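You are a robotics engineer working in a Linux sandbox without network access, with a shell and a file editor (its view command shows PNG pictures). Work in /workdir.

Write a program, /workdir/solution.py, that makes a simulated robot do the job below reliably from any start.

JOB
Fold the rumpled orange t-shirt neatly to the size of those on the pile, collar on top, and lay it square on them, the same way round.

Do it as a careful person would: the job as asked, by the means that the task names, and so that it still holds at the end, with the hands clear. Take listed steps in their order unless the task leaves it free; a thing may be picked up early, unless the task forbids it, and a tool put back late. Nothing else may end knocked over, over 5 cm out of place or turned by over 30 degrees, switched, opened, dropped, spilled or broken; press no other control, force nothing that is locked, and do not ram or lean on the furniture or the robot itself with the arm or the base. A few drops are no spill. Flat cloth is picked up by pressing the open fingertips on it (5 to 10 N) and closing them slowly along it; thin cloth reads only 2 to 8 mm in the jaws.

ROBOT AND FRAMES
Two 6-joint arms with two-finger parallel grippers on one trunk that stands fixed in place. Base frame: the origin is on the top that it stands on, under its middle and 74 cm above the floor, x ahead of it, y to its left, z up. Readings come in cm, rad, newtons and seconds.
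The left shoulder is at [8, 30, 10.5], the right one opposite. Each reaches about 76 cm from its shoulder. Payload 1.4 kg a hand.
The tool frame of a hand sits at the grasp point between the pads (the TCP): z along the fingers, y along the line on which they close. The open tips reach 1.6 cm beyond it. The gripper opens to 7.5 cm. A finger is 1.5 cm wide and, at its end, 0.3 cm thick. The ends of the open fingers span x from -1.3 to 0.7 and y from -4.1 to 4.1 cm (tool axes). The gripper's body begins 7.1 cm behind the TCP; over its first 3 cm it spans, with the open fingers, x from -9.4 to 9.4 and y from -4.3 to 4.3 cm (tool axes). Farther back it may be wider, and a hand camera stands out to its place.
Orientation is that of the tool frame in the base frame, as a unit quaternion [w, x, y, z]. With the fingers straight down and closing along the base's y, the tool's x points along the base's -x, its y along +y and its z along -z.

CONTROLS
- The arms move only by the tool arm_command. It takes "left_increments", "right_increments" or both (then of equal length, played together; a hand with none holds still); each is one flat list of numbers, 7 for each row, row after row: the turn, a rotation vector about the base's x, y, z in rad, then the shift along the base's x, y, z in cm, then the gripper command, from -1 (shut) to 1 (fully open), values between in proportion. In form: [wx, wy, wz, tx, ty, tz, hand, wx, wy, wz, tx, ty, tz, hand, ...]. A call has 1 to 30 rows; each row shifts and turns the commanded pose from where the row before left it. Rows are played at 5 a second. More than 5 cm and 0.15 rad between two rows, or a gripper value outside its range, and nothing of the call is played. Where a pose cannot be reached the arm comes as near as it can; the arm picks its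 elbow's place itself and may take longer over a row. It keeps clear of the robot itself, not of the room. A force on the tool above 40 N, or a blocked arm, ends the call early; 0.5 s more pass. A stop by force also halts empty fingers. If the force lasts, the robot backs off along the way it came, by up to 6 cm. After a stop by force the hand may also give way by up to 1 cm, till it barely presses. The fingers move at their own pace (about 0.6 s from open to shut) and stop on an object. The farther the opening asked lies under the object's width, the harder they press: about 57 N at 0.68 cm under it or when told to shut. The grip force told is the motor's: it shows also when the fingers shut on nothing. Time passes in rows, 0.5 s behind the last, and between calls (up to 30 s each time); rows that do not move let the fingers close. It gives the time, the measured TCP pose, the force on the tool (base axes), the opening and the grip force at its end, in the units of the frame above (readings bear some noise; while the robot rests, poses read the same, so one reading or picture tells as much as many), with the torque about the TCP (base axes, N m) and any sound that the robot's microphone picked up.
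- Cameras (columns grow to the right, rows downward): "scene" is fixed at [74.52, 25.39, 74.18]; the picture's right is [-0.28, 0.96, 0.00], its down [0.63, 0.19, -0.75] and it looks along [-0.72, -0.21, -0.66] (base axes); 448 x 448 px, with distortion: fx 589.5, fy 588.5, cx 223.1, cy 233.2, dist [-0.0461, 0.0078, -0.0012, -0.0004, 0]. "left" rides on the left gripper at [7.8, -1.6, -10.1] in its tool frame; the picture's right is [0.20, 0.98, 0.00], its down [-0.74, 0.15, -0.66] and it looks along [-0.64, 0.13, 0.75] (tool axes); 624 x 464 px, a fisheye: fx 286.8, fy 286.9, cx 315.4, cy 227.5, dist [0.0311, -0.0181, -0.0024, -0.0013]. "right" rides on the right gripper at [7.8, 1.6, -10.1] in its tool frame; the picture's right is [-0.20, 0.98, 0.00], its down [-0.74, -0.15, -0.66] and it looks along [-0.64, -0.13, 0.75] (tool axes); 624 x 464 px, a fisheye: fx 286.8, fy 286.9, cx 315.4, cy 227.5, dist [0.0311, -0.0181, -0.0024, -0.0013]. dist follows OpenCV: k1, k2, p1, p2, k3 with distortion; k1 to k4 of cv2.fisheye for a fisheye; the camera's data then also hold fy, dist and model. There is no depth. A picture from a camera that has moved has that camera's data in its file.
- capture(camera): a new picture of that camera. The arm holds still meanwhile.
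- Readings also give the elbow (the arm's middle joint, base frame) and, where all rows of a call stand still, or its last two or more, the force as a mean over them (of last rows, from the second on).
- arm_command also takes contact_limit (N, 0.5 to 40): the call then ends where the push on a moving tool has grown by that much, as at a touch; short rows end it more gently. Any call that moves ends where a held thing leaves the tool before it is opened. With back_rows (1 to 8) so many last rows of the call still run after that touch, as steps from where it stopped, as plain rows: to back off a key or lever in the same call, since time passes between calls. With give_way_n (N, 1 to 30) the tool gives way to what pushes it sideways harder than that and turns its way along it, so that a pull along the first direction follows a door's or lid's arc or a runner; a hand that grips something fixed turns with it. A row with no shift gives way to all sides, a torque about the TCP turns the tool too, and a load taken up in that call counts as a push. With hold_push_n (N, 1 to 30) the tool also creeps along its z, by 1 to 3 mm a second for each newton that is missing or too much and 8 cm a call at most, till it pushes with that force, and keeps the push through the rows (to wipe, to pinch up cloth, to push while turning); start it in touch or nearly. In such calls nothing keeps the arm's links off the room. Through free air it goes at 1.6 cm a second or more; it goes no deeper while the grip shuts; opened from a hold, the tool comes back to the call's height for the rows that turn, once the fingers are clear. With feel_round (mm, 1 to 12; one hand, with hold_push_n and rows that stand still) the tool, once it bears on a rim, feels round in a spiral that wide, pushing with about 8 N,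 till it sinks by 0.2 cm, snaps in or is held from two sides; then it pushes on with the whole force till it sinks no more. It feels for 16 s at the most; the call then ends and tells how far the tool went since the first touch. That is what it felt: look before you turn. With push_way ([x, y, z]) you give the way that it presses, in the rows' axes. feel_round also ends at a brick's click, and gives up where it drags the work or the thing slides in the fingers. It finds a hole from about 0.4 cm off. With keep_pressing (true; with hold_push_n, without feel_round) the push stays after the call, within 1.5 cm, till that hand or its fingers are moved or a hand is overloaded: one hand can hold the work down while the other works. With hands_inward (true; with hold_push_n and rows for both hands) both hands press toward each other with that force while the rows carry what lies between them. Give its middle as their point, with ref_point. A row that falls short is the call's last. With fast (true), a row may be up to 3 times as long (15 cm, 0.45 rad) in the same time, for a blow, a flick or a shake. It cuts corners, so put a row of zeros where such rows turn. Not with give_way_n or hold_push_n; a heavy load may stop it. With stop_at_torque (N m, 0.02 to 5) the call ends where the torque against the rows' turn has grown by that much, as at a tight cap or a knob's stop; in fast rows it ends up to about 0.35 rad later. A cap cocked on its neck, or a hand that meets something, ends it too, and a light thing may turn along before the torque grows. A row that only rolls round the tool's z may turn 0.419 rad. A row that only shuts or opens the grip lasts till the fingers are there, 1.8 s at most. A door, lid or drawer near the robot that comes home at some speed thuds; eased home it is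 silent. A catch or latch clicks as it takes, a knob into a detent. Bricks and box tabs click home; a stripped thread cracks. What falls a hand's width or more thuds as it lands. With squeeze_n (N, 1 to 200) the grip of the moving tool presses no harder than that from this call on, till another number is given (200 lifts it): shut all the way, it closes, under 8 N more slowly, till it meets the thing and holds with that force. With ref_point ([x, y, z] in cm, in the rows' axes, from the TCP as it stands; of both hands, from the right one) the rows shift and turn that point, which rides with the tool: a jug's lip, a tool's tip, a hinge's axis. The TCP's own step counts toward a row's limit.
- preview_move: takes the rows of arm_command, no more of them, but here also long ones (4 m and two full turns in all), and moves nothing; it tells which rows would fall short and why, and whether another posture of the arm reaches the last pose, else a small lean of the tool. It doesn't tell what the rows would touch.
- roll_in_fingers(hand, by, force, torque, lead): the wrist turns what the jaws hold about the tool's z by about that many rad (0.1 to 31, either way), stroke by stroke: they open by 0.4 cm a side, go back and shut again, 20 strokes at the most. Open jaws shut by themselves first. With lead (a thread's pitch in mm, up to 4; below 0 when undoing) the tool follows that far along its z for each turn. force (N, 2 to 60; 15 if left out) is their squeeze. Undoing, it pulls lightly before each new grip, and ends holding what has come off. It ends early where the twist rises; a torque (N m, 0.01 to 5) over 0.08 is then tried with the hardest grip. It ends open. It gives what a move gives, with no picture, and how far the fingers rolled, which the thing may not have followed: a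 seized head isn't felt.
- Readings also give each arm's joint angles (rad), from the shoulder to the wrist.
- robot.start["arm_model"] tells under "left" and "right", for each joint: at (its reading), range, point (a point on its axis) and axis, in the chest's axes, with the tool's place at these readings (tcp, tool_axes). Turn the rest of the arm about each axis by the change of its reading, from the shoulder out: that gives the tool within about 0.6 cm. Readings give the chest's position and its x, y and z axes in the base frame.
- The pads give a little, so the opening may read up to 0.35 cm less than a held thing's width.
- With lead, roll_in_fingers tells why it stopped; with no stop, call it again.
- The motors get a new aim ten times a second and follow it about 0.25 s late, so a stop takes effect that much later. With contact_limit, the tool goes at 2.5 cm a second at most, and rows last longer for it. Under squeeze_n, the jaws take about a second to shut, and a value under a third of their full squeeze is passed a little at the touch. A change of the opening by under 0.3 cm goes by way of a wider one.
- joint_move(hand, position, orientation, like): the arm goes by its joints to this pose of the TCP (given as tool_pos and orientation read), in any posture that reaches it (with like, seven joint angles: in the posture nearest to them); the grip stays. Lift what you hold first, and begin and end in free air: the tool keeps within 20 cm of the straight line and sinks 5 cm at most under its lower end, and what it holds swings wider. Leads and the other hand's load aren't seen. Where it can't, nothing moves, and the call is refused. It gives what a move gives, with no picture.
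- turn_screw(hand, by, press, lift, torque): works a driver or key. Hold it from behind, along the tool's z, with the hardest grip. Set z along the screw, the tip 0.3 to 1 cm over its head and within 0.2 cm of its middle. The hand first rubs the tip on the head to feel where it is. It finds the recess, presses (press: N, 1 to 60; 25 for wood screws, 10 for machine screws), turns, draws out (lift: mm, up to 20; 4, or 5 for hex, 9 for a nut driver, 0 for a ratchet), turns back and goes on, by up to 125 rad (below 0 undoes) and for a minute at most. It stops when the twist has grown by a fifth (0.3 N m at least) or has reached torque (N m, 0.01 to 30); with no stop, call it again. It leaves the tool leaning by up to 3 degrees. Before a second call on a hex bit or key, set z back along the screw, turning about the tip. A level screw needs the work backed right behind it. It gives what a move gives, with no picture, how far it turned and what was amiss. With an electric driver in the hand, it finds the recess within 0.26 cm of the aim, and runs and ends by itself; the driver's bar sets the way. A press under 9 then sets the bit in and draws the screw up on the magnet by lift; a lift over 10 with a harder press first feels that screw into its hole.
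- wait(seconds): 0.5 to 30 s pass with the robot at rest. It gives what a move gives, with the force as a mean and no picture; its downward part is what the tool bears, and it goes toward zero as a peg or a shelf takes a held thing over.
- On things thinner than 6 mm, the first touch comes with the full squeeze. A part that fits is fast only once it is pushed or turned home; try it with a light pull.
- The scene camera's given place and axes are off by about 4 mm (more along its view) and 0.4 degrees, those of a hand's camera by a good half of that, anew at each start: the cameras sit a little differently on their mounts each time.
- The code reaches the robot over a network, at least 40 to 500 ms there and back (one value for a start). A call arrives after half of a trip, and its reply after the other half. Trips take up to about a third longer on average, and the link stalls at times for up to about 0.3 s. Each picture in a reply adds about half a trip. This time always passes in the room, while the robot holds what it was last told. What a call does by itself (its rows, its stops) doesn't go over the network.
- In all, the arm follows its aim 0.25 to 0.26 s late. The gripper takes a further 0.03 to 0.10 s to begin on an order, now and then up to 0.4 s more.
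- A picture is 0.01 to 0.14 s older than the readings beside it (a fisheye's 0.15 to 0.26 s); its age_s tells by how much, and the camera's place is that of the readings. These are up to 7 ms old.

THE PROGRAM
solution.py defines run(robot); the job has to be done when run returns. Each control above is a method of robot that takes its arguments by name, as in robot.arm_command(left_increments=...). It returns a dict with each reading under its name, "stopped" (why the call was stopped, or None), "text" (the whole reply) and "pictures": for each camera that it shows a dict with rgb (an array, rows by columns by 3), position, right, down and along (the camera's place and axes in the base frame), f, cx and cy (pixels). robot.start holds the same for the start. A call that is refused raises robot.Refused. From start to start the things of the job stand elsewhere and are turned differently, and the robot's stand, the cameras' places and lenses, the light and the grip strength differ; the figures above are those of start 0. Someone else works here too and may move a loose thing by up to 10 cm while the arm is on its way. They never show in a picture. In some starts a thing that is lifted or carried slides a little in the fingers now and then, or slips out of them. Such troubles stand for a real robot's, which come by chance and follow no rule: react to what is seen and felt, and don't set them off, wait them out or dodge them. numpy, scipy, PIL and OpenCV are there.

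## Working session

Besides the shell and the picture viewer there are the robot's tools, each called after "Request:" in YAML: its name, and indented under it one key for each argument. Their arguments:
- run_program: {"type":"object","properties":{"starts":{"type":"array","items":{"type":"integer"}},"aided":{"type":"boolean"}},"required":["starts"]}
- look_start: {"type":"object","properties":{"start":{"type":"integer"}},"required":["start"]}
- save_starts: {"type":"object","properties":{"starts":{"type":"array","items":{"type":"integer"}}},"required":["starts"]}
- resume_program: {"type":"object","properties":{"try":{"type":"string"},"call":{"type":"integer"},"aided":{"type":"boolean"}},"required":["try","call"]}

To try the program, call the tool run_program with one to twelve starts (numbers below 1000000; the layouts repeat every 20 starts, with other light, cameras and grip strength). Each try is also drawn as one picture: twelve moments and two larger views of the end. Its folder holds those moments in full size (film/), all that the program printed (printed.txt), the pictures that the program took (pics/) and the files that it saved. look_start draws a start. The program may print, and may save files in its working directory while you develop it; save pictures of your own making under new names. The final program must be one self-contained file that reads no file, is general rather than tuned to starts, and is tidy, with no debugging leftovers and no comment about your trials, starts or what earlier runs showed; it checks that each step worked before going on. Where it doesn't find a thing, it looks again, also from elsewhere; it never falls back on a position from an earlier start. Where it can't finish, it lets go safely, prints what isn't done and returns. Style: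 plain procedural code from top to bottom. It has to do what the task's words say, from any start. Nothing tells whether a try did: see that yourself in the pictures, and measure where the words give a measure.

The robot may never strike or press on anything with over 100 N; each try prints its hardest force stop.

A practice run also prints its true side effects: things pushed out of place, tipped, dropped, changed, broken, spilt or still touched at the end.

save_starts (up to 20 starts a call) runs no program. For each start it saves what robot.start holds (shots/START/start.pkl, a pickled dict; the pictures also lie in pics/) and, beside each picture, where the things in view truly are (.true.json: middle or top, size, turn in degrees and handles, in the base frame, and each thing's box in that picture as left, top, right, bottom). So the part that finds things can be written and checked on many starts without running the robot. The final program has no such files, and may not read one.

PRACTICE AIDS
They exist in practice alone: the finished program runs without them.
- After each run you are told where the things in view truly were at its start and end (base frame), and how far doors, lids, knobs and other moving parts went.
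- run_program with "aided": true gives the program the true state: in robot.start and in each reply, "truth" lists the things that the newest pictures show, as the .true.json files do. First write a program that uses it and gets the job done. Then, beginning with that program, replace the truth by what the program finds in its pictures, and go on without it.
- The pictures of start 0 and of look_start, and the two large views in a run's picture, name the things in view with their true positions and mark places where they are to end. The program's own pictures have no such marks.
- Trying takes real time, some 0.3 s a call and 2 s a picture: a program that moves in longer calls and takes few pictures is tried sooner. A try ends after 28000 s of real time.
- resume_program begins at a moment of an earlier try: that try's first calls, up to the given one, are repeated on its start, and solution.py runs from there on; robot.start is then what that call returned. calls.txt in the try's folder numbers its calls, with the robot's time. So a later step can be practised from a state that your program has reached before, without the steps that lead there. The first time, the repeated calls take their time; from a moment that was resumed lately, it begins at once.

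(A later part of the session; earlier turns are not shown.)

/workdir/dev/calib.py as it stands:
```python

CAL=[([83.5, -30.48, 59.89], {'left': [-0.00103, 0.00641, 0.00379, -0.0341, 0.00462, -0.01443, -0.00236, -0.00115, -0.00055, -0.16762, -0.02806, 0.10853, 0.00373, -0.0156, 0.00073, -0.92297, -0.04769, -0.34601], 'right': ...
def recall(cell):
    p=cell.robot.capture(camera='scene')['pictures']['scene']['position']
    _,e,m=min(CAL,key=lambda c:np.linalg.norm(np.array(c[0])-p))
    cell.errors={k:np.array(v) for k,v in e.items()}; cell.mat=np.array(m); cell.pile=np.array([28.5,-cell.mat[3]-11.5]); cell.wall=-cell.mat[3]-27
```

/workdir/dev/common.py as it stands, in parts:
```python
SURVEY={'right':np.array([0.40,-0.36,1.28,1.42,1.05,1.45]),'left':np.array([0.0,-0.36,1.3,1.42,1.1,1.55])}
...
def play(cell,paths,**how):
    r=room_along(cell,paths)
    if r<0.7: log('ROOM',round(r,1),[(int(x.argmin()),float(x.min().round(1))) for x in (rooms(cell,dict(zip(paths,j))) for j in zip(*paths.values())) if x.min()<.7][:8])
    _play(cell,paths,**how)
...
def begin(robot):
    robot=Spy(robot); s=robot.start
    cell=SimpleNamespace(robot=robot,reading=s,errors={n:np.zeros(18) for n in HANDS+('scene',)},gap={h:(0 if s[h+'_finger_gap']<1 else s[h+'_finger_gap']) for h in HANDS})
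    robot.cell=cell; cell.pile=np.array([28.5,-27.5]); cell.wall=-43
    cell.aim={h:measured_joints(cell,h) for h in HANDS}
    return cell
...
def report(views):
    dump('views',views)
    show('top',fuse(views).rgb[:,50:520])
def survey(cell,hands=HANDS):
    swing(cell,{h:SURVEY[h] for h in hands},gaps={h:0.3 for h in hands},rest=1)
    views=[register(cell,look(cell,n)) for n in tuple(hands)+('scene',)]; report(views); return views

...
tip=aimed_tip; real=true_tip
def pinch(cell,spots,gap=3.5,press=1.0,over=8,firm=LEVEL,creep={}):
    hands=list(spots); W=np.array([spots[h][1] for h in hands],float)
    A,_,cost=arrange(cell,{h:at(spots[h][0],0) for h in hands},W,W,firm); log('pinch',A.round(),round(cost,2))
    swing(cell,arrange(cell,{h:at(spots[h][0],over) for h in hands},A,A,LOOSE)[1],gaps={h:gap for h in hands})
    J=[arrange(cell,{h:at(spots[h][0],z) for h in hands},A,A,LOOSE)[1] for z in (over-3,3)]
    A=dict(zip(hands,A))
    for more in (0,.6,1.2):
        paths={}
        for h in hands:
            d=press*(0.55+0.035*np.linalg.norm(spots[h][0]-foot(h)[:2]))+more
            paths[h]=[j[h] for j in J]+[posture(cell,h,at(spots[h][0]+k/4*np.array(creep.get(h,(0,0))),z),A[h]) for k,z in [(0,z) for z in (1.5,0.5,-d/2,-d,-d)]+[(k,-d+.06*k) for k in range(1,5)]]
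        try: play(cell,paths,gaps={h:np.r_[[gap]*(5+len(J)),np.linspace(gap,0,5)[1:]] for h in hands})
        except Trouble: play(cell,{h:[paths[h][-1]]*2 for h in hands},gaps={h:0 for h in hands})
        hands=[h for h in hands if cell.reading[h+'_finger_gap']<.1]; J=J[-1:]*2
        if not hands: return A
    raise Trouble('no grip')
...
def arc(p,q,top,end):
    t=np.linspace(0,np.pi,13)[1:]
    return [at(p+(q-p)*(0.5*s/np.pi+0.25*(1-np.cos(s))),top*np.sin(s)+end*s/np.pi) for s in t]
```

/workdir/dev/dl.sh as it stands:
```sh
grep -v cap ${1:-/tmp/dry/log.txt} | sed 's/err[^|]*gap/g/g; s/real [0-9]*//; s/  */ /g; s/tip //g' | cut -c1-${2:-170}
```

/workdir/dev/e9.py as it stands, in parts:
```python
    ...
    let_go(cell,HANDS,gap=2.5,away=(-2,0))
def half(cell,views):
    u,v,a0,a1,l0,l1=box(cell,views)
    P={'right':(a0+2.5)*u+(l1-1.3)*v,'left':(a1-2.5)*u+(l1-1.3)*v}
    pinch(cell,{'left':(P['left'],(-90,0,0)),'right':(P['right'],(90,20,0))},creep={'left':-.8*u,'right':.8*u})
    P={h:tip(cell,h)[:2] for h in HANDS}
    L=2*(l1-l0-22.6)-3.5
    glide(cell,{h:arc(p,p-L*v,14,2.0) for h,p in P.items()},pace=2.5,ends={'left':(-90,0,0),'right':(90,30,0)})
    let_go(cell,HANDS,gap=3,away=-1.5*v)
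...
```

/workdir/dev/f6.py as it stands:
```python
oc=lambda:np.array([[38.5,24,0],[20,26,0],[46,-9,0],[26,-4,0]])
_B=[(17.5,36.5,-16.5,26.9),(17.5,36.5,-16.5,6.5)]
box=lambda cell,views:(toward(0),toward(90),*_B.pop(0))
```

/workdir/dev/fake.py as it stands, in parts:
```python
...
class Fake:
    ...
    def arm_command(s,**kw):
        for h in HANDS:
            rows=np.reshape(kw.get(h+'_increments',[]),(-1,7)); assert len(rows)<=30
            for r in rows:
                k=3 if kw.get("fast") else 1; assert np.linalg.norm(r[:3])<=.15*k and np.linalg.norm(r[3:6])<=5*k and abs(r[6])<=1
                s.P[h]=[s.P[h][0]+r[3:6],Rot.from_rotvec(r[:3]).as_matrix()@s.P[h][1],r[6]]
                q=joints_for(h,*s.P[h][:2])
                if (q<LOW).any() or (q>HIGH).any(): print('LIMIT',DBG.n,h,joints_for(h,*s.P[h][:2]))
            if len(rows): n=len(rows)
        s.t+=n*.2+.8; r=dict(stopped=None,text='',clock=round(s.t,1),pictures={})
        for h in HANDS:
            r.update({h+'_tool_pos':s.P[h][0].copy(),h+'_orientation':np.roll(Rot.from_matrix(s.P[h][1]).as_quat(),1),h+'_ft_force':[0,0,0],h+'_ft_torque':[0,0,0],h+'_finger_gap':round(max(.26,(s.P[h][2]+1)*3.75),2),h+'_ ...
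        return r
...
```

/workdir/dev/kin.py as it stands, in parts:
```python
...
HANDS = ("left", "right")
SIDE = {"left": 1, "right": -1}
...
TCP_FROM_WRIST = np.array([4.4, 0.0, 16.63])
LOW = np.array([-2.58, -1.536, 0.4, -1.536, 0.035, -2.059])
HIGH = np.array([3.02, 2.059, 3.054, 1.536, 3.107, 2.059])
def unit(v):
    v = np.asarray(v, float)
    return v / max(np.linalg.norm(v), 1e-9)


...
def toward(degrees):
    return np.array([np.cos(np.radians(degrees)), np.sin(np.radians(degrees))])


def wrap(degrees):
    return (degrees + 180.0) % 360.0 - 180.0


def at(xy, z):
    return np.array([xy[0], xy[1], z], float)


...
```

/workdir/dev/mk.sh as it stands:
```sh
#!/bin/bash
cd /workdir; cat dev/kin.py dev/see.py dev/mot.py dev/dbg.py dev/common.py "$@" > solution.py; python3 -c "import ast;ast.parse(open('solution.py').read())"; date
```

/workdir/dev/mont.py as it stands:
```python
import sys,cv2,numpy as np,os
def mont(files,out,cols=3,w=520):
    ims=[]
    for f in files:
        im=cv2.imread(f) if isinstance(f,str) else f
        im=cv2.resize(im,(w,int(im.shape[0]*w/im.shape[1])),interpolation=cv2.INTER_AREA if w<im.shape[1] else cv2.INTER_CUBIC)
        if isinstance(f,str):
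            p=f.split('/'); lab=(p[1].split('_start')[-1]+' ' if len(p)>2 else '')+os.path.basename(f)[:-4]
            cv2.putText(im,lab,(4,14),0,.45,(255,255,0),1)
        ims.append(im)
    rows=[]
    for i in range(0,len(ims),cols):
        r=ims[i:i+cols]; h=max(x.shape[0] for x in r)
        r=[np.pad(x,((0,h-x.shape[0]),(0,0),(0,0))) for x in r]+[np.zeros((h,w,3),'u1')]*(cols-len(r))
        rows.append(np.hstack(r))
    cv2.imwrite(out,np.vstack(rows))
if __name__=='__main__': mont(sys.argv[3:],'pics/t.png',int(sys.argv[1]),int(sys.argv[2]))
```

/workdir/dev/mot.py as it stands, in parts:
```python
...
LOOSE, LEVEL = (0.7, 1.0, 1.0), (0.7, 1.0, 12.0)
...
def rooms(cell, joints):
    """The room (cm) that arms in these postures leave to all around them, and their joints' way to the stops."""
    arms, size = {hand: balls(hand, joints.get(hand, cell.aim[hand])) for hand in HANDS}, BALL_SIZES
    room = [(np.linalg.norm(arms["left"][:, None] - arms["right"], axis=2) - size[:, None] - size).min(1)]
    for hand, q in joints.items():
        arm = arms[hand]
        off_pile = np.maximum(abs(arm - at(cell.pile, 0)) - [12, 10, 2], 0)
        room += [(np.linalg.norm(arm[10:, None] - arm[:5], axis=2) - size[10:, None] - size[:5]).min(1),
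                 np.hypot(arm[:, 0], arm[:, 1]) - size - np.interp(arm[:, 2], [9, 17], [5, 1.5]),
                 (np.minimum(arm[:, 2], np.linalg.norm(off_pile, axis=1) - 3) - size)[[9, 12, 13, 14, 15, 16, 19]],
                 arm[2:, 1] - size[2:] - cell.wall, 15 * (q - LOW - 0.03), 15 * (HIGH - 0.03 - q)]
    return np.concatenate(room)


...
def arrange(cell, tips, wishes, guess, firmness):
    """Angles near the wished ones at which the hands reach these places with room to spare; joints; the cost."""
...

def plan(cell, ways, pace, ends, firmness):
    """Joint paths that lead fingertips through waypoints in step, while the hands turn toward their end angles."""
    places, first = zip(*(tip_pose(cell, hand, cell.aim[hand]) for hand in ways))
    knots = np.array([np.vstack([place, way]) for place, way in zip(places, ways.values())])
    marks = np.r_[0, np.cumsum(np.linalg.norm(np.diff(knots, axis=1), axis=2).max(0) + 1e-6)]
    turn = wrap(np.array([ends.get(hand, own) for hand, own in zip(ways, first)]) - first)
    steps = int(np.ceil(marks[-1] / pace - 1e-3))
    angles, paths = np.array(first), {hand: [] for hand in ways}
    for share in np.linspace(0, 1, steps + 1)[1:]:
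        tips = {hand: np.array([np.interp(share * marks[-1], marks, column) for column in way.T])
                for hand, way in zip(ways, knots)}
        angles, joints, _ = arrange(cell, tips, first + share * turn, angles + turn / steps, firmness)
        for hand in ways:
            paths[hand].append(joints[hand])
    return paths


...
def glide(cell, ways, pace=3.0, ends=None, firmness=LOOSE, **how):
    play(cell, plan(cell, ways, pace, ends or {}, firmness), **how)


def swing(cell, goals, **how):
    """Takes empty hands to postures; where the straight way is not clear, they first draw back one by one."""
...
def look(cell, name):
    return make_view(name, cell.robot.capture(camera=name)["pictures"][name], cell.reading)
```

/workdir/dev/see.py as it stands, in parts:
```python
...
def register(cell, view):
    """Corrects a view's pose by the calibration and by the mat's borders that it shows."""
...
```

```bash
cd /workdir && python3 - <<'E'
s=open('dev/mot.py').read()
s=s.replace('- size[:, None] - size).min(1)]','- size[:, None] - size).ravel()]').replace('- size[:5]).min(1),','- size[:5]).ravel(),')
s=s.replace('''    turn = wrap(np.array([ends.get(hand, own) for hand, own in zip(ways, first)]) - first)
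    steps = int(np.ceil(marks[-1] / pace - 1e-3))
    angles, paths = np.array(first), {hand: [] for hand in ways}
    for share in np.linspace(0, 1, steps + 1)[1:]:
        tips = {hand: np.array([np.interp(share * marks[-1], marks, column) for column in way.T])
                for hand, way in zip(ways, knots)}
        angles, joints, _ = arrange(cell, tips, first + share * turn, angles + turn / steps, firmness)
''','''    turns = [np.unwrap(np.vstack([own, ends.get(hand, own)]), period=360, axis=0) for hand, own in zip(ways, first)]
    angles = wished = np.array(first)
    paths = {hand: [] for hand in ways}
    for share in np.linspace(0, 1, int(np.ceil(marks[-1] / pace - 1e-3)) + 1)[1:]:
        tips = {hand: part_way(way, marks, share) for hand, way in zip(ways, knots)}
        before, wished = wished, np.array([part_way(turn, np.arange(len(turn)), share) for turn in turns])
        angles, joints, _ = arrange(cell, tips, wished, angles + wished - before, firmness)
''').replace('''def plan(cell''','''def part_way(knots, marks, share):
    return np.array([np.interp(share * marks[-1], marks, column) for column in knots.T])


def plan(cell''').replace("while the hands turn toward their end angles","while the hands turn through the given angles")
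open('dev/mot.py','w').write(s)
s=open('dev/common.py').read()
s=s.replace("A,_,cost=arrange(cell,{h:at(spots[h][0],0) for h in hands}","A,_,cost=arrange(cell,{h:at(spots[h][0],-1.5) for h in hands}")
s=s.replace("[(int(x.argmin()),","[(divmod(int(x.argmin()),20),")
open('dev/common.py','w').write(s)
s=open('dev/e9.py').read()
s=s.replace("arc(p,p-L*v,14,2.0) for h,p in P.items()},pace=2.5,ends={'left':(-90,0,0),'right':(90,30,0)})","arc(p,p-L*v,11,2.0) for h,p in P.items()},pace=2.5,ends={'left':(-90,0,0),'right':[(90,55,0),(90,55,0),(90,30,0)]})")
open('dev/e9.py','w').write(s)
E
dev/mk.sh dev/calib.py dev/e9.py dev/f6.py && time python3 dev/fake.py 8 && dev/dl.sh | tail -22 && dev/mk.sh dev/calib.py dev/e9.py
```

```text
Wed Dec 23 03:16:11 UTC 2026
LIMIT 13 right [ 1.29  1.2   0.33  1.23  1.5  -0.26]
LIMIT 13 right [ 1.29  1.21  0.35  1.2   1.5  -0.26]
8 ok 73 s 34 calls
# 8 t 20.4 rows 24 | l [29.5 17.8 39.2] [ 69 -16 -51] g 0.3 | r [21.1 -8.6 41. ] [-38 -16 55] g 0.3 
pinch [[-90. 0. 0.]
 [ 89. 25. -0.]] 0.02
ROOM 0.1 [((14, 13), 0.2), ((9, 11), 0.5), ((8, 11), 0.1), ((8, 11), 0.1)]
# 12 t 25.6 rows 22 | l [34. 25.6 8. ] [-90 7 1] g 3.5 | r [20. 25.6 8. ] [90 38 1] g 3.5 
ROOM -3.3 [((30, 4), -3.3), ((30, 4), -1.5)]
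# 13 t 28.8 rows 12 | l [33.2 25.6 -1.3] [-90 0 0] g 0.26 | r [20.8 25.6 -2.3] [89 25 0] g 0.26 
# 14 t 33.6 rows 20 | l [ 33.2 -12.5 2. ] [-90 11 2] g 0.26 | r [ 20.8 -12.5 2. ] [86 30 -6] g 0.26 
# 15 t 35.0 rows 3 | l [ 33.2 -12.5 2.3] [-90 11 2] g 3.0 | r [ 20.8 -12.5 2.3] [86 30 -6] g 3.0 
# 16 t 36.8 rows 5 | l [ 33.2 -14. 10.3] [-99 23 5] g 3.0 | r [ 20.8 -14. 10.3] [87 32 -4] g 3.0 
# 17 t 42.2 rows 23 | l [29.5 17.8 39.2] [ 69 -16 -51] g 0.3 | r [21.1 -8.6 41. ] [-38 -16 55] g 0.3 
pinch [[-149. 17. -0.]
 [ 2. 23. -0.]] 0.13
# 21 t 44.6 rows 8 | l [33.3 36.7 24.2] [ 48 23 -13] g 0.3 
# 22 t 50.2 rows 24 | l [34.5 5. 8. ] [-146 17 3] g 5.0 | r [19.5 5. 8. ] [ 3 25 0] g 5.0 
# 23 t 53.2 rows 11 | l [34.5 5. -1.6] [-149 17 0] g 0.26 | r [19.5 5. -1.6] [ 2 23 0] g 0.26 
# 24 t 57.2 rows 16 | l [34.5 -7. 28. ] [-137 21 33] g 0.26 | r [19.5 -7. 28. ] [12 36 14] g 0.26 
# 26 t 61.8 rows 19 | l [ 20. -19.8 28. ] [-84 49 1] g 0.26 | r [ 20. -34.8 28. ] [ 62 24 -45] g 0.26 
# 28 t 65.6 rows 15 | l [ 38.5 -19.8 6.5] [-83 36 3] g 0.26 | r [ 38.5 -34.8 6.5] [63 -3 -9] g 0.26 
# 29 t 67.0 rows 3 | l [ 38.5 -19.8 6.8] [-83 36 3] g 4.0 | r [ 38.5 -34.8 6.8] [63 -3 -9] g 4.0 
# 30 t 68.8 rows 5 | l [ 40. -19.8 14.8] [-80 45 7] g 4.0 | r [ 40. -34.8 14.8] [ 63 -3 -11] g 4.0 
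# 31 t 73.4 rows 19 | l [29.5 17.8 39.2] [ 69 -16 -51] g 0.3 | r [21.1 -8.6 41. ] [-38 -16 55] g 0.3 
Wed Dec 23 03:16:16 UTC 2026
real	0m4.932s
user	0m5.056s
sys	0m0.100s
```

```bash
cd /workdir && sed -i 's/LOW = np.array(\[-2.58, -1.536, 0.4,/LOW = np.array([-2.58, -1.536, 0.6,/' dev/kin.py && python3 - <<'E'
s=open('dev/common.py').read()
s=s.replace("""    swing(cell,arrange(cell,{h:at(spots[h][0],over) for h in hands},A,A,LOOSE)[1],gaps={h:gap for h in hands})
    J=[arrange(cell,{h:at(spots[h][0],z) for h in hands},A,A,LOOSE)[1] for z in (over-3,3)]
""","""    mid=np.mean([spots[h][0] for h in hands],0)
    wide={h:unit(spots[h][0]-mid)*np.clip(10-np.linalg.norm(spots[h][0]-mid),0,2) for h in hands}
    swing(cell,arrange(cell,{h:at(spots[h][0]+wide[h]+[0,2*SIDE[h]*np.linalg.norm(wide[h])],over) for h in hands},A,A,LOOSE)[1],gaps={h:gap for h in hands})
    J=plan(cell,{h:[at(spots[h][0],over-3),at(spots[h][0],3)] for h in hands},2.5,dict(zip(hands,A)),LOOSE); J=[dict(zip(J,j)) for j in zip(*J.values())]
""")
open('dev/common.py','w').write(s)
E
sed -i 's/if (q<LOW)/if (q<LOW-[0,0,.25,0,0,0])/' dev/fake.py
dev/mk.sh dev/calib.py dev/e9.py dev/f6.py && python3 dev/fake.py 8 && dev/dl.sh | grep -A1 ROOM ; dev/mk.sh dev/calib.py dev/e9.py
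```

```text
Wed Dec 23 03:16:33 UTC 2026
8 ok 72 s 33 calls
ROOM -1.0 [((30, 4), -1.0), ((30, 4), 0.0)]
# 13 t 29.0 rows 12 | l [33.2 25.6 -1.3] [-90 0 0] g 0.26 | r [20.8 25.6 -2.3] [89 27 0] g 0.26 
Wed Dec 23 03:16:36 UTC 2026
```

Request:
resume_program:
  try: "012_start8"
  call: 71
  aided: true

```text
start 8: the program ran to its end; ended at 222 s after 33 calls; force stops 0; side effects: none; picture: runs/014_start8/film.png
truly, at the start (base frame, cm): orange t-shirt middle [19.4, 8.9, 2.4], its own corners (two of the hem, then the upper outer ends) [[17.5, 11.3, 0.1], [17.3, 8.8, 0.1], [23.5, 5.4, 0.1], [11.3, 7.0, 0.7]], the middle of its top edge [24.9, 11.4, 1.0], 23% lying open; folded orange t-shirt middle [28.5, -27.5, 3.1], turned 91.0 degrees; cool pack middle [36.2, 50.5, 0.8], turned -179.0 degrees; test strip box middle [24.2, 50.7, 0.9], turned 178.0 degrees; pond sample flask middle [12.5, 50.5, 1.0], turned -178.0 degrees; blue mailer left inner wall middle [27.6, 61.5, 0.2], turned to 0.0 degrees (shut 90.0, open 0.0); blue mailer left wall top middle [27.6, 65.1, 0.2], turned to 0.0 degrees (shut 90.0, open 0.0); blue mailer left front ear middle [37.0, 69.8, 0.2], turned to -0.0 degrees (shut 90.0, open 0.0); blue mailer left outer wall middle [27.6, 68.8, 0.2], turned to 0.0 degrees (shut 90.0, open 0.0)
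truly, at the end (base frame, cm): orange t-shirt middle [36.2, -27.6, 4.7], its own corners (two of the hem, then the upper outer ends) [[24.2, -36.0, 4.3], [30.1, -15.8, 0.2], [32.7, -26.1, 4.6], [30.9, -27.4, 6.0]], the middle of its top edge [25.3, -28.3, 4.3], 28% lying open; folded orange t-shirt middle [28.5, -27.5, 3.1], turned 91.0 degrees
truly, parts that move: blue mailer left inner wall turns from 90 (shut) to 0 (open) degrees: 0 at the start, 0 to 0 on the way, 0 at the end; blue mailer left wall top turns from 90 (shut) to 0 (open) degrees: 0 at the start, 0 to 0 on the way, 0 at the end; blue mailer left front ear turns from 90 (shut) to 0 (open) degrees: -0 at the start, -0 to -0 on the way, -0 at the end; blue mailer left outer wall turns from 90 (shut) to 0 (open) degrees: 0 at the start, 0 to 0 on the way, 0 at the end; blue mailer left back ear turns from 90 (shut) to 0 (open) degrees: 0 at the start, 0 to 0 on the way, 0 at the end
```

View /workdir/runs/014_start8/film.png

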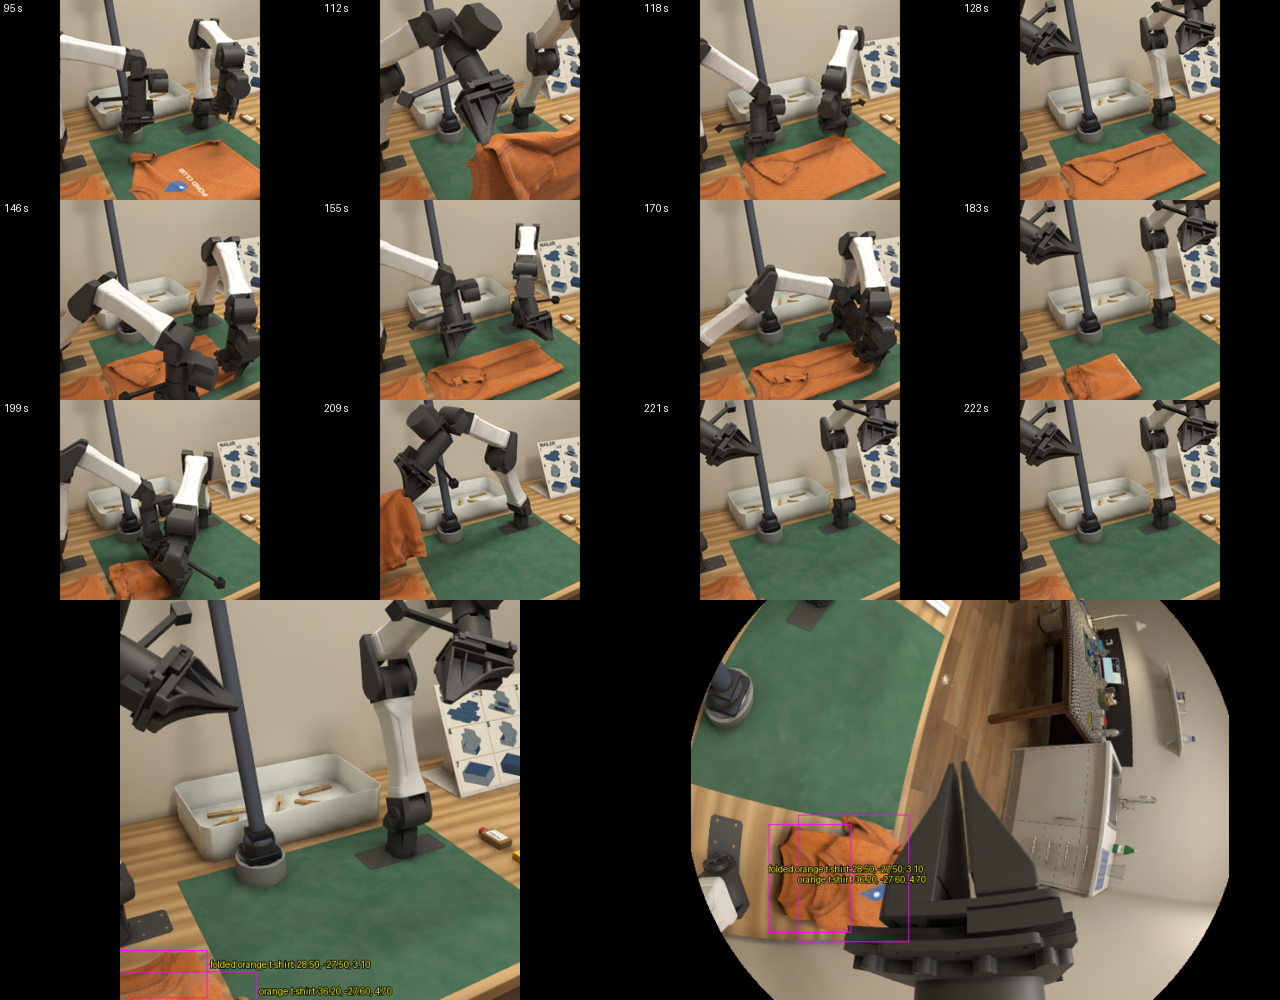

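```bash
cd /workdir; dev/dl.sh runs/014_start8/log.txt 150 | grep -v "69 -1[56]"; ls runs/014_start8/pics/*scene.png; python3 dev/mont.py 3 520 runs/014_start8/*_top.jpg $(ls runs/014_start8/pics/*scene.png | tail -4 | head -3)
```

```text
pinch [[-90. 0. 0.]
 [ 90. 0. 0.]] 0.0
# 2 t 133.4 rows 23 | l [37.9 23.4 9. ] [-89 0 0] g 3.54 | r [42.5 -8.7 8.5] [90 3 -4] g 3.54
# 3 t 146.3 rows 11 | l [37.7 23.4 -0.1] [-89 0 -1] g 0.24 | r [43.1 -8.4 0.1] [89 0 -1] g 0.22
# 4 t 148.3 rows 5 | l [41.7 23.3 1.6] [-90 0 0] g 0.24 | r [46.7 -8.4 1.6] [90 0 -2] g 0.22
# 5 t 151.8 rows 14 | l [32.8 23.4 1.3] [-90 0 33] g 0.24 | r [25.6 -8.2 1.6] [ 90 1 -34] g 0.22
# 6 t 153.1 rows 3 | l [32.8 23.3 1.5] [-90 0 34] g 2.53 | r [25.4 -8.5 1.5] [ 89 0 -34] g 2.46
# 7 t 154.7 rows 5 | l [30.7 23.5 9.2] [-90 0 34] g 2.53 | r [23.5 -8.8 9. ] [ 90 -1 -34] g 2.46
# 8 t 160.3 rows 24 | l [29.6 17.8 39.6] [ 68 -16 -51] g 0.24 | r [21.2 -8.6 40.9] [-38 -16 55] g 0.33
box -1.5 [ 17.1 36.2 -16. 27.4]
pinch [[-90. 0. 0.]
 [ 89. 28. -0.]] 0.03
# 12 t 166.6 rows 23 | l [36.5 29.1 8.9] [-89 0 0] g 3.54 | r [18. 21.3 8.4] [88 27 1] g 3.54
ROOM -1.0 [((30, 4), -1.0), ((30, 4), 0.0)]
# 13 t 169.8 rows 12 | l [34.2 25.3 0. ] [-90 -1 0] g 0.64 | r [20.9 27. 0.8] [89 32 -1] g 0.64
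# 14 t 175.0 rows 20 | l [ 32.5 -12.5 3. ] [-90 13 1] g 0.62 | r [ 20.2 -12.5 2.5] [86 30 -5] g 0.62
# 15 t 176.4 rows 3 | l [ 32.6 -12.8 2.8] [-89 14 1] g 3.01 | r [ 19.9 -12.8 2.4] [86 29 -5] g 2.99
# 16 t 178.3 rows 5 | l [ 32.6 -14.4 9.9] [-90 25 1] g 3.01 | r [ 19.7 -14.2 10.3] [88 30 -3] g 2.99
# 17 t 183.4 rows 22 | l [29.8 17.7 40. ] [ 68 -16 -52] g 0.22 | r [21. -8.8 41.1] [-37 -15 55] g 0.4
box -1.0 [ 16.4 37.3 -16.3 3. ]
pinch [[-153. 16. 0.]
 [ -1. 19. -0.]] 0.09
# 21 t 190.6 rows 28 | l [36.9 4.1 9. ] [-149 13 4] g 5.06 | r [16.8 -1.9 8.8] [-2 19 1] g 5.04
# 22 t 199.1 rows 12 | l [35.8 0.7 -0.1] [-153 15 0] g 0.64 | r [18.4 1.1 0.4] [-1 20 1] g 0.73
# 23 t 204.0 rows 19 | l [ 35.1 -10.9 26.9] [-152 7 35] g 0.46 | r [ 18.2 -11. 27.7] [13 29 23] g 0.7
# 25 t 209.3 rows 18 | l [ 20.1 -19. 28.4] [-85 49 0] g 0.44 | r [ 19.9 -35.2 28.2] [ 59 24 -44] g 0.66
# 27 t 213.5 rows 15 | l [ 38.1 -19.4 7.7] [-83 37 3] g 0.44 | r [ 38. -35.6 6.8] [ 57 -3 -11] g 0.64
# 28 t 214.7 rows 3 | l [ 38.3 -19.3 7.6] [-83 37 3] g 4.05 | r [ 38.1 -35.8 6.9] [ 57 -4 -11] g 4.0
# 29 t 216.6 rows 5 | l [ 39.8 -19.2 14.4] [-79 45 5] g 4.03 | r [ 39.7 -35.8 14.9] [ 57 -4 -11] g 4.0
# 30 t 221.1 rows 19 | l [29.9 17.8 40. ] [ 68 -16 -52] g 0.26 | r [21.4 -8.8 40.8] [-38 -16 55] g 0.4
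runs/014_start8/pics/091_scene.png
runs/014_start8/pics/092_scene.png
runs/014_start8/pics/104_scene.png
runs/014_start8/pics/115_scene.png
runs/014_start8/pics/120_scene.png
runs/014_start8/pics/122_scene.png
runs/014_start8/pics/130_scene.png
```

View /workdir/pics/t.png

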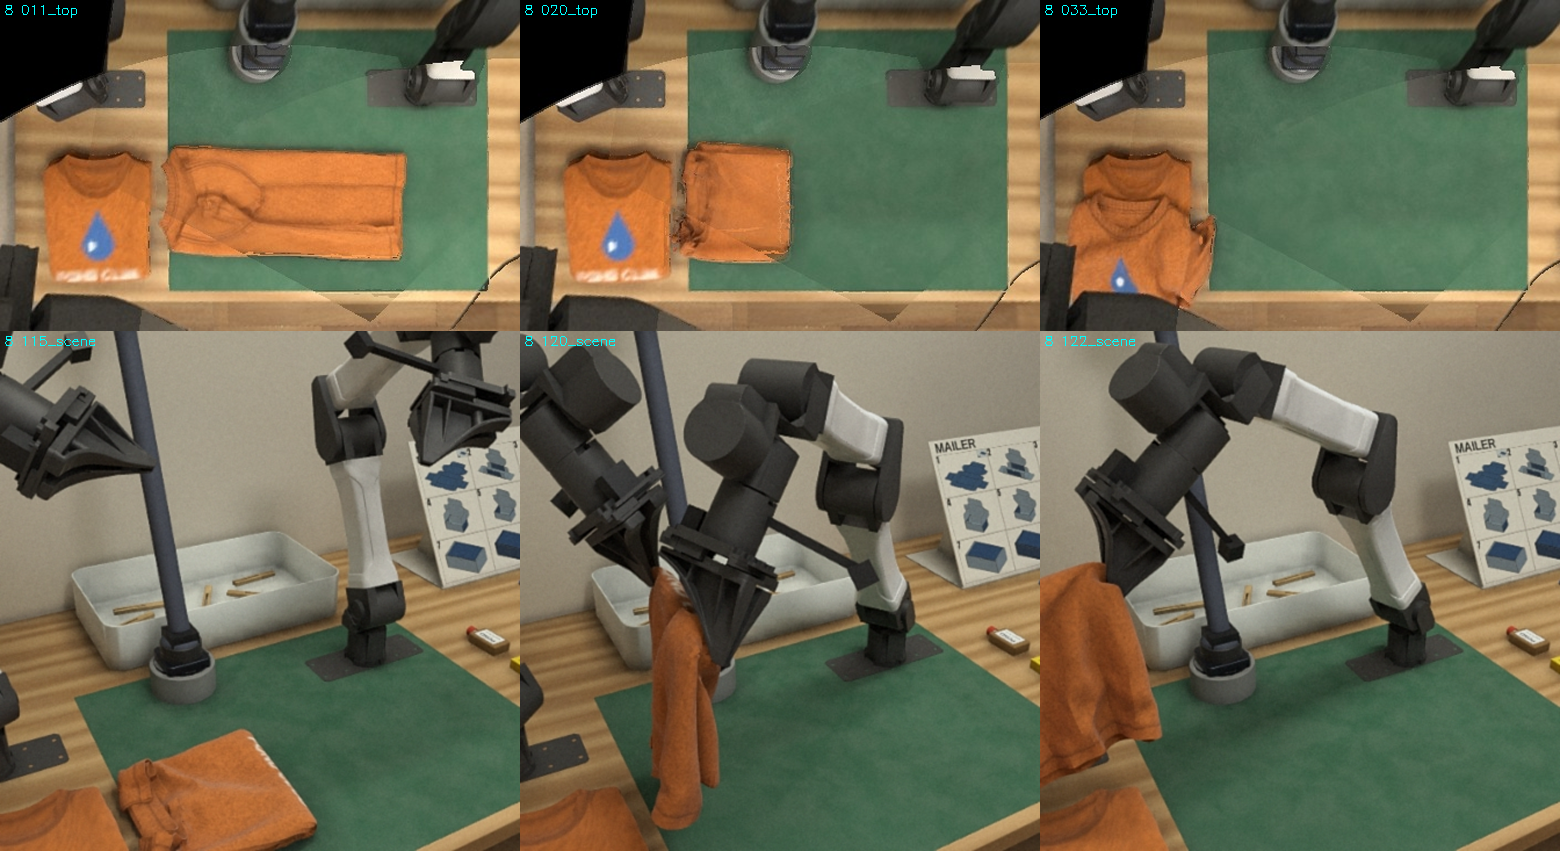

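```bash
cd /workdir && python3 - <<'E'
s=open('dev/e9.py').read()
a=s.index('def half(')
s=s[:a]+'''def slide_off(cell,hands,out,gap=2,way=3.5,rise=.5):
    glide(cell,{h:[tip(cell,h)+at(out*gap/2,0)] for h in hands},pace=gap/6,gaps={h:np.linspace(0.5,gap,4)[1:] for h in hands},firmness=(9,9,9))
    glide(cell,{h:[tip(cell,h)+at(out*way,rise)] for h in hands},pace=.8)
    glide(cell,{h:[tip(cell,h)+at((0,0),8)] for h in hands},pace=2.5)
def half(cell,views):
    u,v,a0,a1,l0,l1=box(cell,views)
    P={'right':(a0+2.2)*u+(l1-1.3)*v,'left':(a1-2.2)*u+(l1-1.3)*v}
    pinch(cell,{'left':(P['left'],(-30,0,0)),'right':(P['right'],(35,30,0))},creep={'left':-.8*u-v,'right':.8*u-v},firm=(2,1,12))
    P={h:tip(cell,h)[:2] for h in HANDS}
    glide(cell,{h:arc(p,p+(l0+4.4-p@v)*v,11,1.5) for h,p in P.items()},pace=2.5,ends={'left':(15,0,0),'right':[(30,30,30),(20,20,30),(15,15,0)]})
    look(cell,'scene')
    slide_off(cell,HANDS,-v,way=2.5)
def transfer(cell,views):
    u,v,a0,a1,l0,l1=box(cell,views)
    P={'right':(a0+2)*u+(l0+3.2)*v,'left':(a1-2)*u+(l0+3.2)*v}
    pinch(cell,{'left':(P['left'],(-175,20,0)),'right':(P['right'],(-10,20,0))},gap=5,creep={h:2*v for h in HANDS},firm=(2,1,12))
    [look(cell,n) for n in HANDS]
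    P={h:tip(cell,h)[:2] for h in HANDS}
    c=(P['left']+P['right'])/2; r=np.linalg.norm(P['left']-c)
    glide(cell,{h:[at(p+1*v,7),at(p+6*v,16),at(p+8*v,26)] for h,p in P.items()},pace=2.5,rest=2)
    look(cell,'scene')
    c=c+8*v; e=cell.pile+[12,0]
    glide(cell,{h:[at(c+(e-c)*s+SIDE[h]*r*toward(90*min(1,1.5*s)),26) for s in np.linspace(0,1,9)[1:]] for h in HANDS},pace=2,ends={'left':(-85,55,0),'right':(80,0,-25)},rest=3)
    [look(cell,n) for n in HANDS+('scene',)]
    glide(cell,{h:[at(cell.pile+[x,SIDE[h]*r],z) for x,z in ((12,22),(9,18),(0,9),(-6,6))] for h in HANDS},pace=2,ends={'left':(-85,30,10),'right':(85,10,-10)})
    [look(cell,n) for n in HANDS]
    slide_off(cell,HANDS,np.array([-1.,0]),gap=2.5,way=4.5)
    [look(cell,n) for n in HANDS]
def main(robot):
    cell=begin(robot); recall(cell)
    half(cell,survey(cell))
    transfer(cell,survey(cell))
    swing(cell,{'left':SURVEY['left'],'right':SURVEY['right']+[.3,0,0,0,.4,0]},rest=1); report([register(cell,look(cell,'right'))])
'''
open('dev/e9.py','w').write(s)
E
dev/mk.sh dev/calib.py dev/e9.py dev/f6.py && python3 dev/fake.py 8 && dev/dl.sh | grep -v "69 -16" ; dev/mk.sh dev/calib.py dev/e9.py; sed -n '79,83p' runs/014_start8/calls.txt
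```

```text
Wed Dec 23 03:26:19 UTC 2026
8 ok 58 s 37 calls
pinch [[-39. 11. -0.]
 [ 44. 29. 0.]] 0.49
# 6 t 7.6 rows 16 | l [36.3 29.6 8. ] [-39 12 0] g 3.5 | r [17.7 21.6 8. ] [45 29 2] g 3.5 
ROOM -0.9 [((30, 4), -0.9), ((30, 4), 0.0), ((19, 14), 0.6), ((19, 14), 0.2), ((19, 14), -0.2)]
# 7 t 10.8 rows 12 | l [33.5 24.6 -1.3] [-39 11 0] g 0.26 | r [20.5 24.6 -2.3] [44 29 0] g 0.26 
# 8 t 15.4 rows 19 | l [ 33.5 -12.1 1.5] [ -5 2 -16] g 0.26 | r [ 20.5 -12.1 1.5] [-6 0 15] g 0.26 
# 10 t 16.8 rows 3 | l [ 33.5 -13.1 1.5] [ -6 2 -16] g 2.0 | r [ 20.5 -13.1 1.5] [-6 0 16] g 2.0 
# 11 t 18.4 rows 4 | l [ 33.5 -15.6 2. ] [ -4 4 -18] g 2.0 | r [ 20.5 -15.6 2. ] [-6 0 16] g 2.0 
# 12 t 20.0 rows 4 | l [ 33.5 -15.6 10. ] [ -1 7 -24] g 2.0 | r [ 20.5 -15.6 10. ] [-7 0 16] g 2.0 
pinch [[-171. 2. 2.]
 [ -19. 38. -0.]] 1.85
# 17 t 30.6 rows 30 | l [37.2 -7.8 9.2] [-158 1 9] g 5.0 | r [ 17.5 -16.7 8.5] [-24 36 -2] g 5.0 
# 18 t 31.6 rows 1 | l [36.5 -9.3 8. ] [-166 0 8] g 5.0 | r [ 17.5 -17.3 8. ] [-22 39 -3] g 5.0 
ROOM -1.3 [((24, 17), -1.3), ((24, 17), -0.2)]
# 19 t 34.8 rows 12 | l [ 34.5 -11.3 -2.1] [-171 2 2] g 0.26 | r [ 19.5 -11.3 -1.1] [-19 38 0] g 0.26 
# 22 t 38.4 rows 14 | l [34.5 -3.3 26. ] [-163 -9 26] g 0.26 | r [19.5 -3.3 26. ] [-2 43 13] g 0.26 
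# 24 t 43.8 rows 23 | l [ 40.5 -19.8 26. ] [-80 64 4] g 0.26 | r [ 40.5 -34.8 26. ] [ 73 -4 -29] g 0.26 
# 28 t 47.6 rows 15 | l [ 22.5 -19.8 6. ] [-86 33 7] g 0.26 | r [ 22.5 -34.8 6. ] [ 62 1 -18] g 0.26 
# 31 t 49.0 rows 3 | l [ 21.2 -19.8 6. ] [-86 33 7] g 2.5 | r [ 21.3 -34.8 6. ] [ 62 1 -18] g 2.5 
# 32 t 51.0 rows 6 | l [ 16.7 -19.8 6.5] [-86 33 7] g 2.5 | r [ 16.8 -34.8 6.5] [55 -5 -4] g 2.5 
# 33 t 53.0 rows 6 | l [ 16.7 -19.8 14.5] [-86 33 7] g 2.5 | r [ 16.8 -34.8 14.5] [ 51 14 -24] g 2.5 
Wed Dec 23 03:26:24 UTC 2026
79 160.3 s arm_command
80 160.4 s capture
81 160.6 s capture
82 160.8 s capture
83 166.6 s arm_command
```

```bash
cd /workdir && sed -i 's/np.linalg.norm(off_pile, axis=1) - 3)/np.linalg.norm(off_pile, axis=1) - 0.5)/' dev/mot.py && sed -i "s/(-175,20,0)),'right':(P\['right'\],(-10,20,0))},gap=5,creep={h:2\*v for h in HANDS}/(-145,25,0)),'right':(P['right'],(-20,20,0))},gap=5,creep={'left':1.6*v-u,'right':1.8*v+.7*u}/; s/P={'right':(a0+2)\*u+(l0+3.2)\*v,'left':(a1-2)\*u+(l0+3.2)\*v}/P={'right':(a0+1.8)*u+(l0+3.5)*v,'left':(a1-1.6)*u+(l0+3.8)*v}/" dev/e9.py; dev/mk.sh dev/calib.py dev/e9.py dev/f6.py && python3 dev/fake.py 8 && dev/dl.sh | grep -v "69 -16" | tail -13; dev/mk.sh dev/calib.py dev/e9.py
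```

```text
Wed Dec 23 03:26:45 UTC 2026
8 ok 56 s 36 calls
# 11 t 18.4 rows 4 | l [ 33.5 -15.6 2. ] [ -4 4 -18] g 2.0 | r [ 20.5 -15.6 2. ] [-6 0 16] g 2.0 
# 12 t 20.0 rows 4 | l [ 33.5 -15.6 10. ] [ -1 7 -24] g 2.0 | r [ 20.5 -15.6 10. ] [-7 0 16] g 2.0 
pinch [[-133. 35. 1.]
 [ -20. 20. -0.]] 0.42
# 17 t 29.4 rows 24 | l [36.9 -8.7 8. ] [-129 35 5] g 5.0 | r [ 17.3 -17. 8. ] [-21 19 -2] g 5.0 
ROOM -1.0 [((24, 17), -1.0), ((24, 17), -0.0)]
# 18 t 32.6 rows 12 | l [ 33.9 -11.1 -2.1] [-133 35 1] g 0.26 | r [ 20. -11.2 -1.1] [-20 20 0] g 0.26 
# 21 t 36.2 rows 14 | l [33.9 -3.1 26. ] [-117 42 16] g 0.26 | r [20. -3.2 26. ] [-8 28 21] g 0.26 
# 23 t 41.4 rows 22 | l [ 40.5 -20.4 26. ] [-79 65 4] g 0.26 | r [ 40.5 -34.3 26. ] [ 75 -3 -29] g 0.26 
# 27 t 45.2 rows 15 | l [ 22.5 -20.4 6. ] [-89 36 9] g 0.26 | r [ 22.5 -34.3 6. ] [ 65 -1 -14] g 0.26 
# 30 t 46.6 rows 3 | l [ 21.2 -20.4 6. ] [-89 36 9] g 2.5 | r [ 21.2 -34.3 6. ] [ 65 -1 -14] g 2.5 
# 31 t 48.6 rows 6 | l [ 16.7 -20.4 6.5] [-89 36 9] g 2.5 | r [ 16.7 -34.3 6.5] [60 -5 -3] g 2.5 
# 32 t 50.6 rows 6 | l [ 16.7 -20.4 14.5] [-89 36 9] g 2.5 | r [ 16.8 -34.3 14.5] [ 54 15 -25] g 2.5 
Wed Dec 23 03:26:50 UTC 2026
```

Request:
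resume_program:
  try: "014_start8"
  call: 82
  aided: true

```text
start 8: the program ran to its end; ended at 218 s after 36 calls; force stops 0; side effects: none; picture: runs/015_start8/film.png
truly, at the start (base frame, cm): orange t-shirt middle [19.4, 8.9, 2.4], its own corners (two of the hem, then the upper outer ends) [[17.5, 11.3, 0.1], [17.3, 8.8, 0.1], [23.5, 5.4, 0.1], [11.3, 7.0, 0.7]], the middle of its top edge [24.9, 11.4, 1.0], 23% lying open; folded orange t-shirt middle [28.5, -27.5, 3.1], turned 91.0 degrees; cool pack middle [36.2, 50.5, 0.8], turned -179.0 degrees; test strip box middle [24.2, 50.7, 0.9], turned 178.0 degrees; pond sample flask middle [12.5, 50.5, 1.0], turned -178.0 degrees; blue mailer left inner wall middle [27.6, 61.5, 0.2], turned to 0.0 degrees (shut 90.0, open 0.0); blue mailer left wall top middle [27.6, 65.1, 0.2], turned to 0.0 degrees (shut 90.0, open 0.0); blue mailer left front ear middle [37.0, 69.8, 0.2], turned to -0.0 degrees (shut 90.0, open 0.0); blue mailer left outer wall middle [27.6, 68.8, 0.2], turned to 0.0 degrees (shut 90.0, open 0.0)
truly, at the end (base frame, cm): orange t-shirt middle [31.4, -30.4, 5.1], its own corners (two of the hem, then the upper outer ends) [[21.1, -31.6, 8.7], [25.2, -24.4, 5.2], [35.1, -23.6, 4.5], [30.9, -26.0, 6.7]], the middle of its top edge [29.5, -39.3, 7.0], 35% lying open; folded orange t-shirt middle [28.5, -27.5, 3.1], turned 91.0 degrees; folded orange t-shirt middle [27.5, -27.9, 1.0], turned 89.0 degrees
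truly, parts that move: blue mailer left inner wall turns from 90 (shut) to 0 (open) degrees: 0 at the start, 0 to 0 on the way, 0 at the end; blue mailer left wall top turns from 90 (shut) to 0 (open) degrees: 0 at the start, 0 to 0 on the way, 0 at the end; blue mailer left front ear turns from 90 (shut) to 0 (open) degrees: -0 at the start, -0 to -0 on the way, -0 at the end; blue mailer left outer wall turns from 90 (shut) to 0 (open) degrees: 0 at the start, 0 to 0 on the way, 0 at the end; blue mailer left back ear turns from 90 (shut) to 0 (open) degrees: 0 at the start, 0 to 0 on the way, 0 at the end
```

```bash
cd /workdir; dev/dl.sh runs/015_start8/log.txt 150 | grep -v "6[89] -1[56]"; cd runs/015_start8; ls pics/*.png | tr '\n' ' '; P=($(ls pics/*.png)); python3 ../../dev/mont.py 4 400 $(ls *_top.jpg | tail -2) ${P[@]:6:10}
```

```text
box -1.5 [ 17. 36.2 -16. 27.4]
pinch [[-39. 11. -0.]
 [ 44. 30. 0.]] 0.45
# 6 t 166.9 rows 16 | l [36.7 29.1 8.7] [-38 13 0] g 3.54 | r [17.5 21.2 8.8] [44 29 4] g 3.54
ROOM -0.9 [((30, 4), -0.9), ((30, 4), 0.0), ((19, 14), 0.5), ((19, 14), 0.2), ((19, 14), -0.2)]
# 7 t 170.0 rows 12 | l [34.3 24.5 0.1] [-38 12 0] g 0.33 | r [20.5 26.4 0.8] [41 34 4] g 0.37
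# 8 t 174.8 rows 19 | l [ 32.7 -12.1 1.9] [ -6 3 -16] g 0.33 | r [ 19.7 -11.8 2.3] [-7 1 18] g 0.35
# 10 t 176.3 rows 3 | l [ 32.9 -13.3 2. ] [ -6 3 -17] g 2.02 | r [ 19.6 -13. 1.9] [-7 0 16] g 2.05
# 11 t 177.9 rows 4 | l [ 32.6 -15.7 2.4] [ -5 3 -18] g 2.02 | r [ 19.8 -15.5 2.3] [-8 0 16] g 2.05
# 12 t 179.6 rows 4 | l [ 33. -15.9 9.4] [ -2 7 -24] g 2.02 | r [ 19.2 -15.8 9.8] [-8 -1 16] g 2.05
box -1.5 [ 16.3 36.7 -15.1 6.4]
pinch [[-134. 33. 1.]
 [ -20. 20. 0.]] 0.32
# 17 t 189.8 rows 24 | l [36.4 -8.7 8.3] [-129 32 5] g 4.97 | r [ 16.1 -15. 8.6] [-21 19 1] g 5.04
ROOM -1.1 [((24, 17), -1.1), ((24, 17), -0.1)]
# 18 t 193.0 rows 12 | l [ 34.2 -11.7 0.8] [-136 34 4] g 0.29 | r [18.7 -9.6 0.6] [-22 20 3] g 0.66
# 21 t 197.0 rows 14 | l [33.9 -2.8 25.2] [-118 39 16] g 0.26 | r [18.6 -2.2 25.7] [-8 26 21] g 0.62
# 23 t 202.9 rows 23 | l [ 40. -19.5 26. ] [-79 64 2] g 0.26 | r [ 39.9 -34.8 26. ] [ 72 -5 -28] g 0.51
# 27 t 207.3 rows 15 | l [ 22.8 -19.9 5.9] [-87 34 9] g 0.26 | r [ 23.1 -35. 6.7] [ 62 -1 -18] g 0.51
# 30 t 208.9 rows 3 | l [ 21.4 -19.7 5.6] [-87 33 8] g 2.46 | r [ 21.4 -35.1 6.5] [ 62 -1 -17] g 2.49
# 31 t 210.9 rows 6 | l [ 16.8 -19.7 6.1] [-87 34 7] g 2.46 | r [ 16.3 -35.1 6.5] [57 -6 -4] g 2.49
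# 32 t 212.8 rows 6 | l [ 16.9 -19.7 14.6] [-87 35 8] g 2.46 | r [ 16.5 -35.1 14.4] [ 51 13 -24] g 2.49
pics/106_scene.png pics/107_scene.png pics/109_left.png pics/110_right.png pics/111_scene.png pics/116_scene.png pics/121_left.png pics/122_right.png pics/123_scene.png pics/126_left.png pics/127_right.png pics/130_scene.png pics/132_left.png pics/133_right.png pics/134_scene.png pics/136_left.png pics/137_right.png pics/141_left.png pics/142_right.png pics/145_right.png 
```

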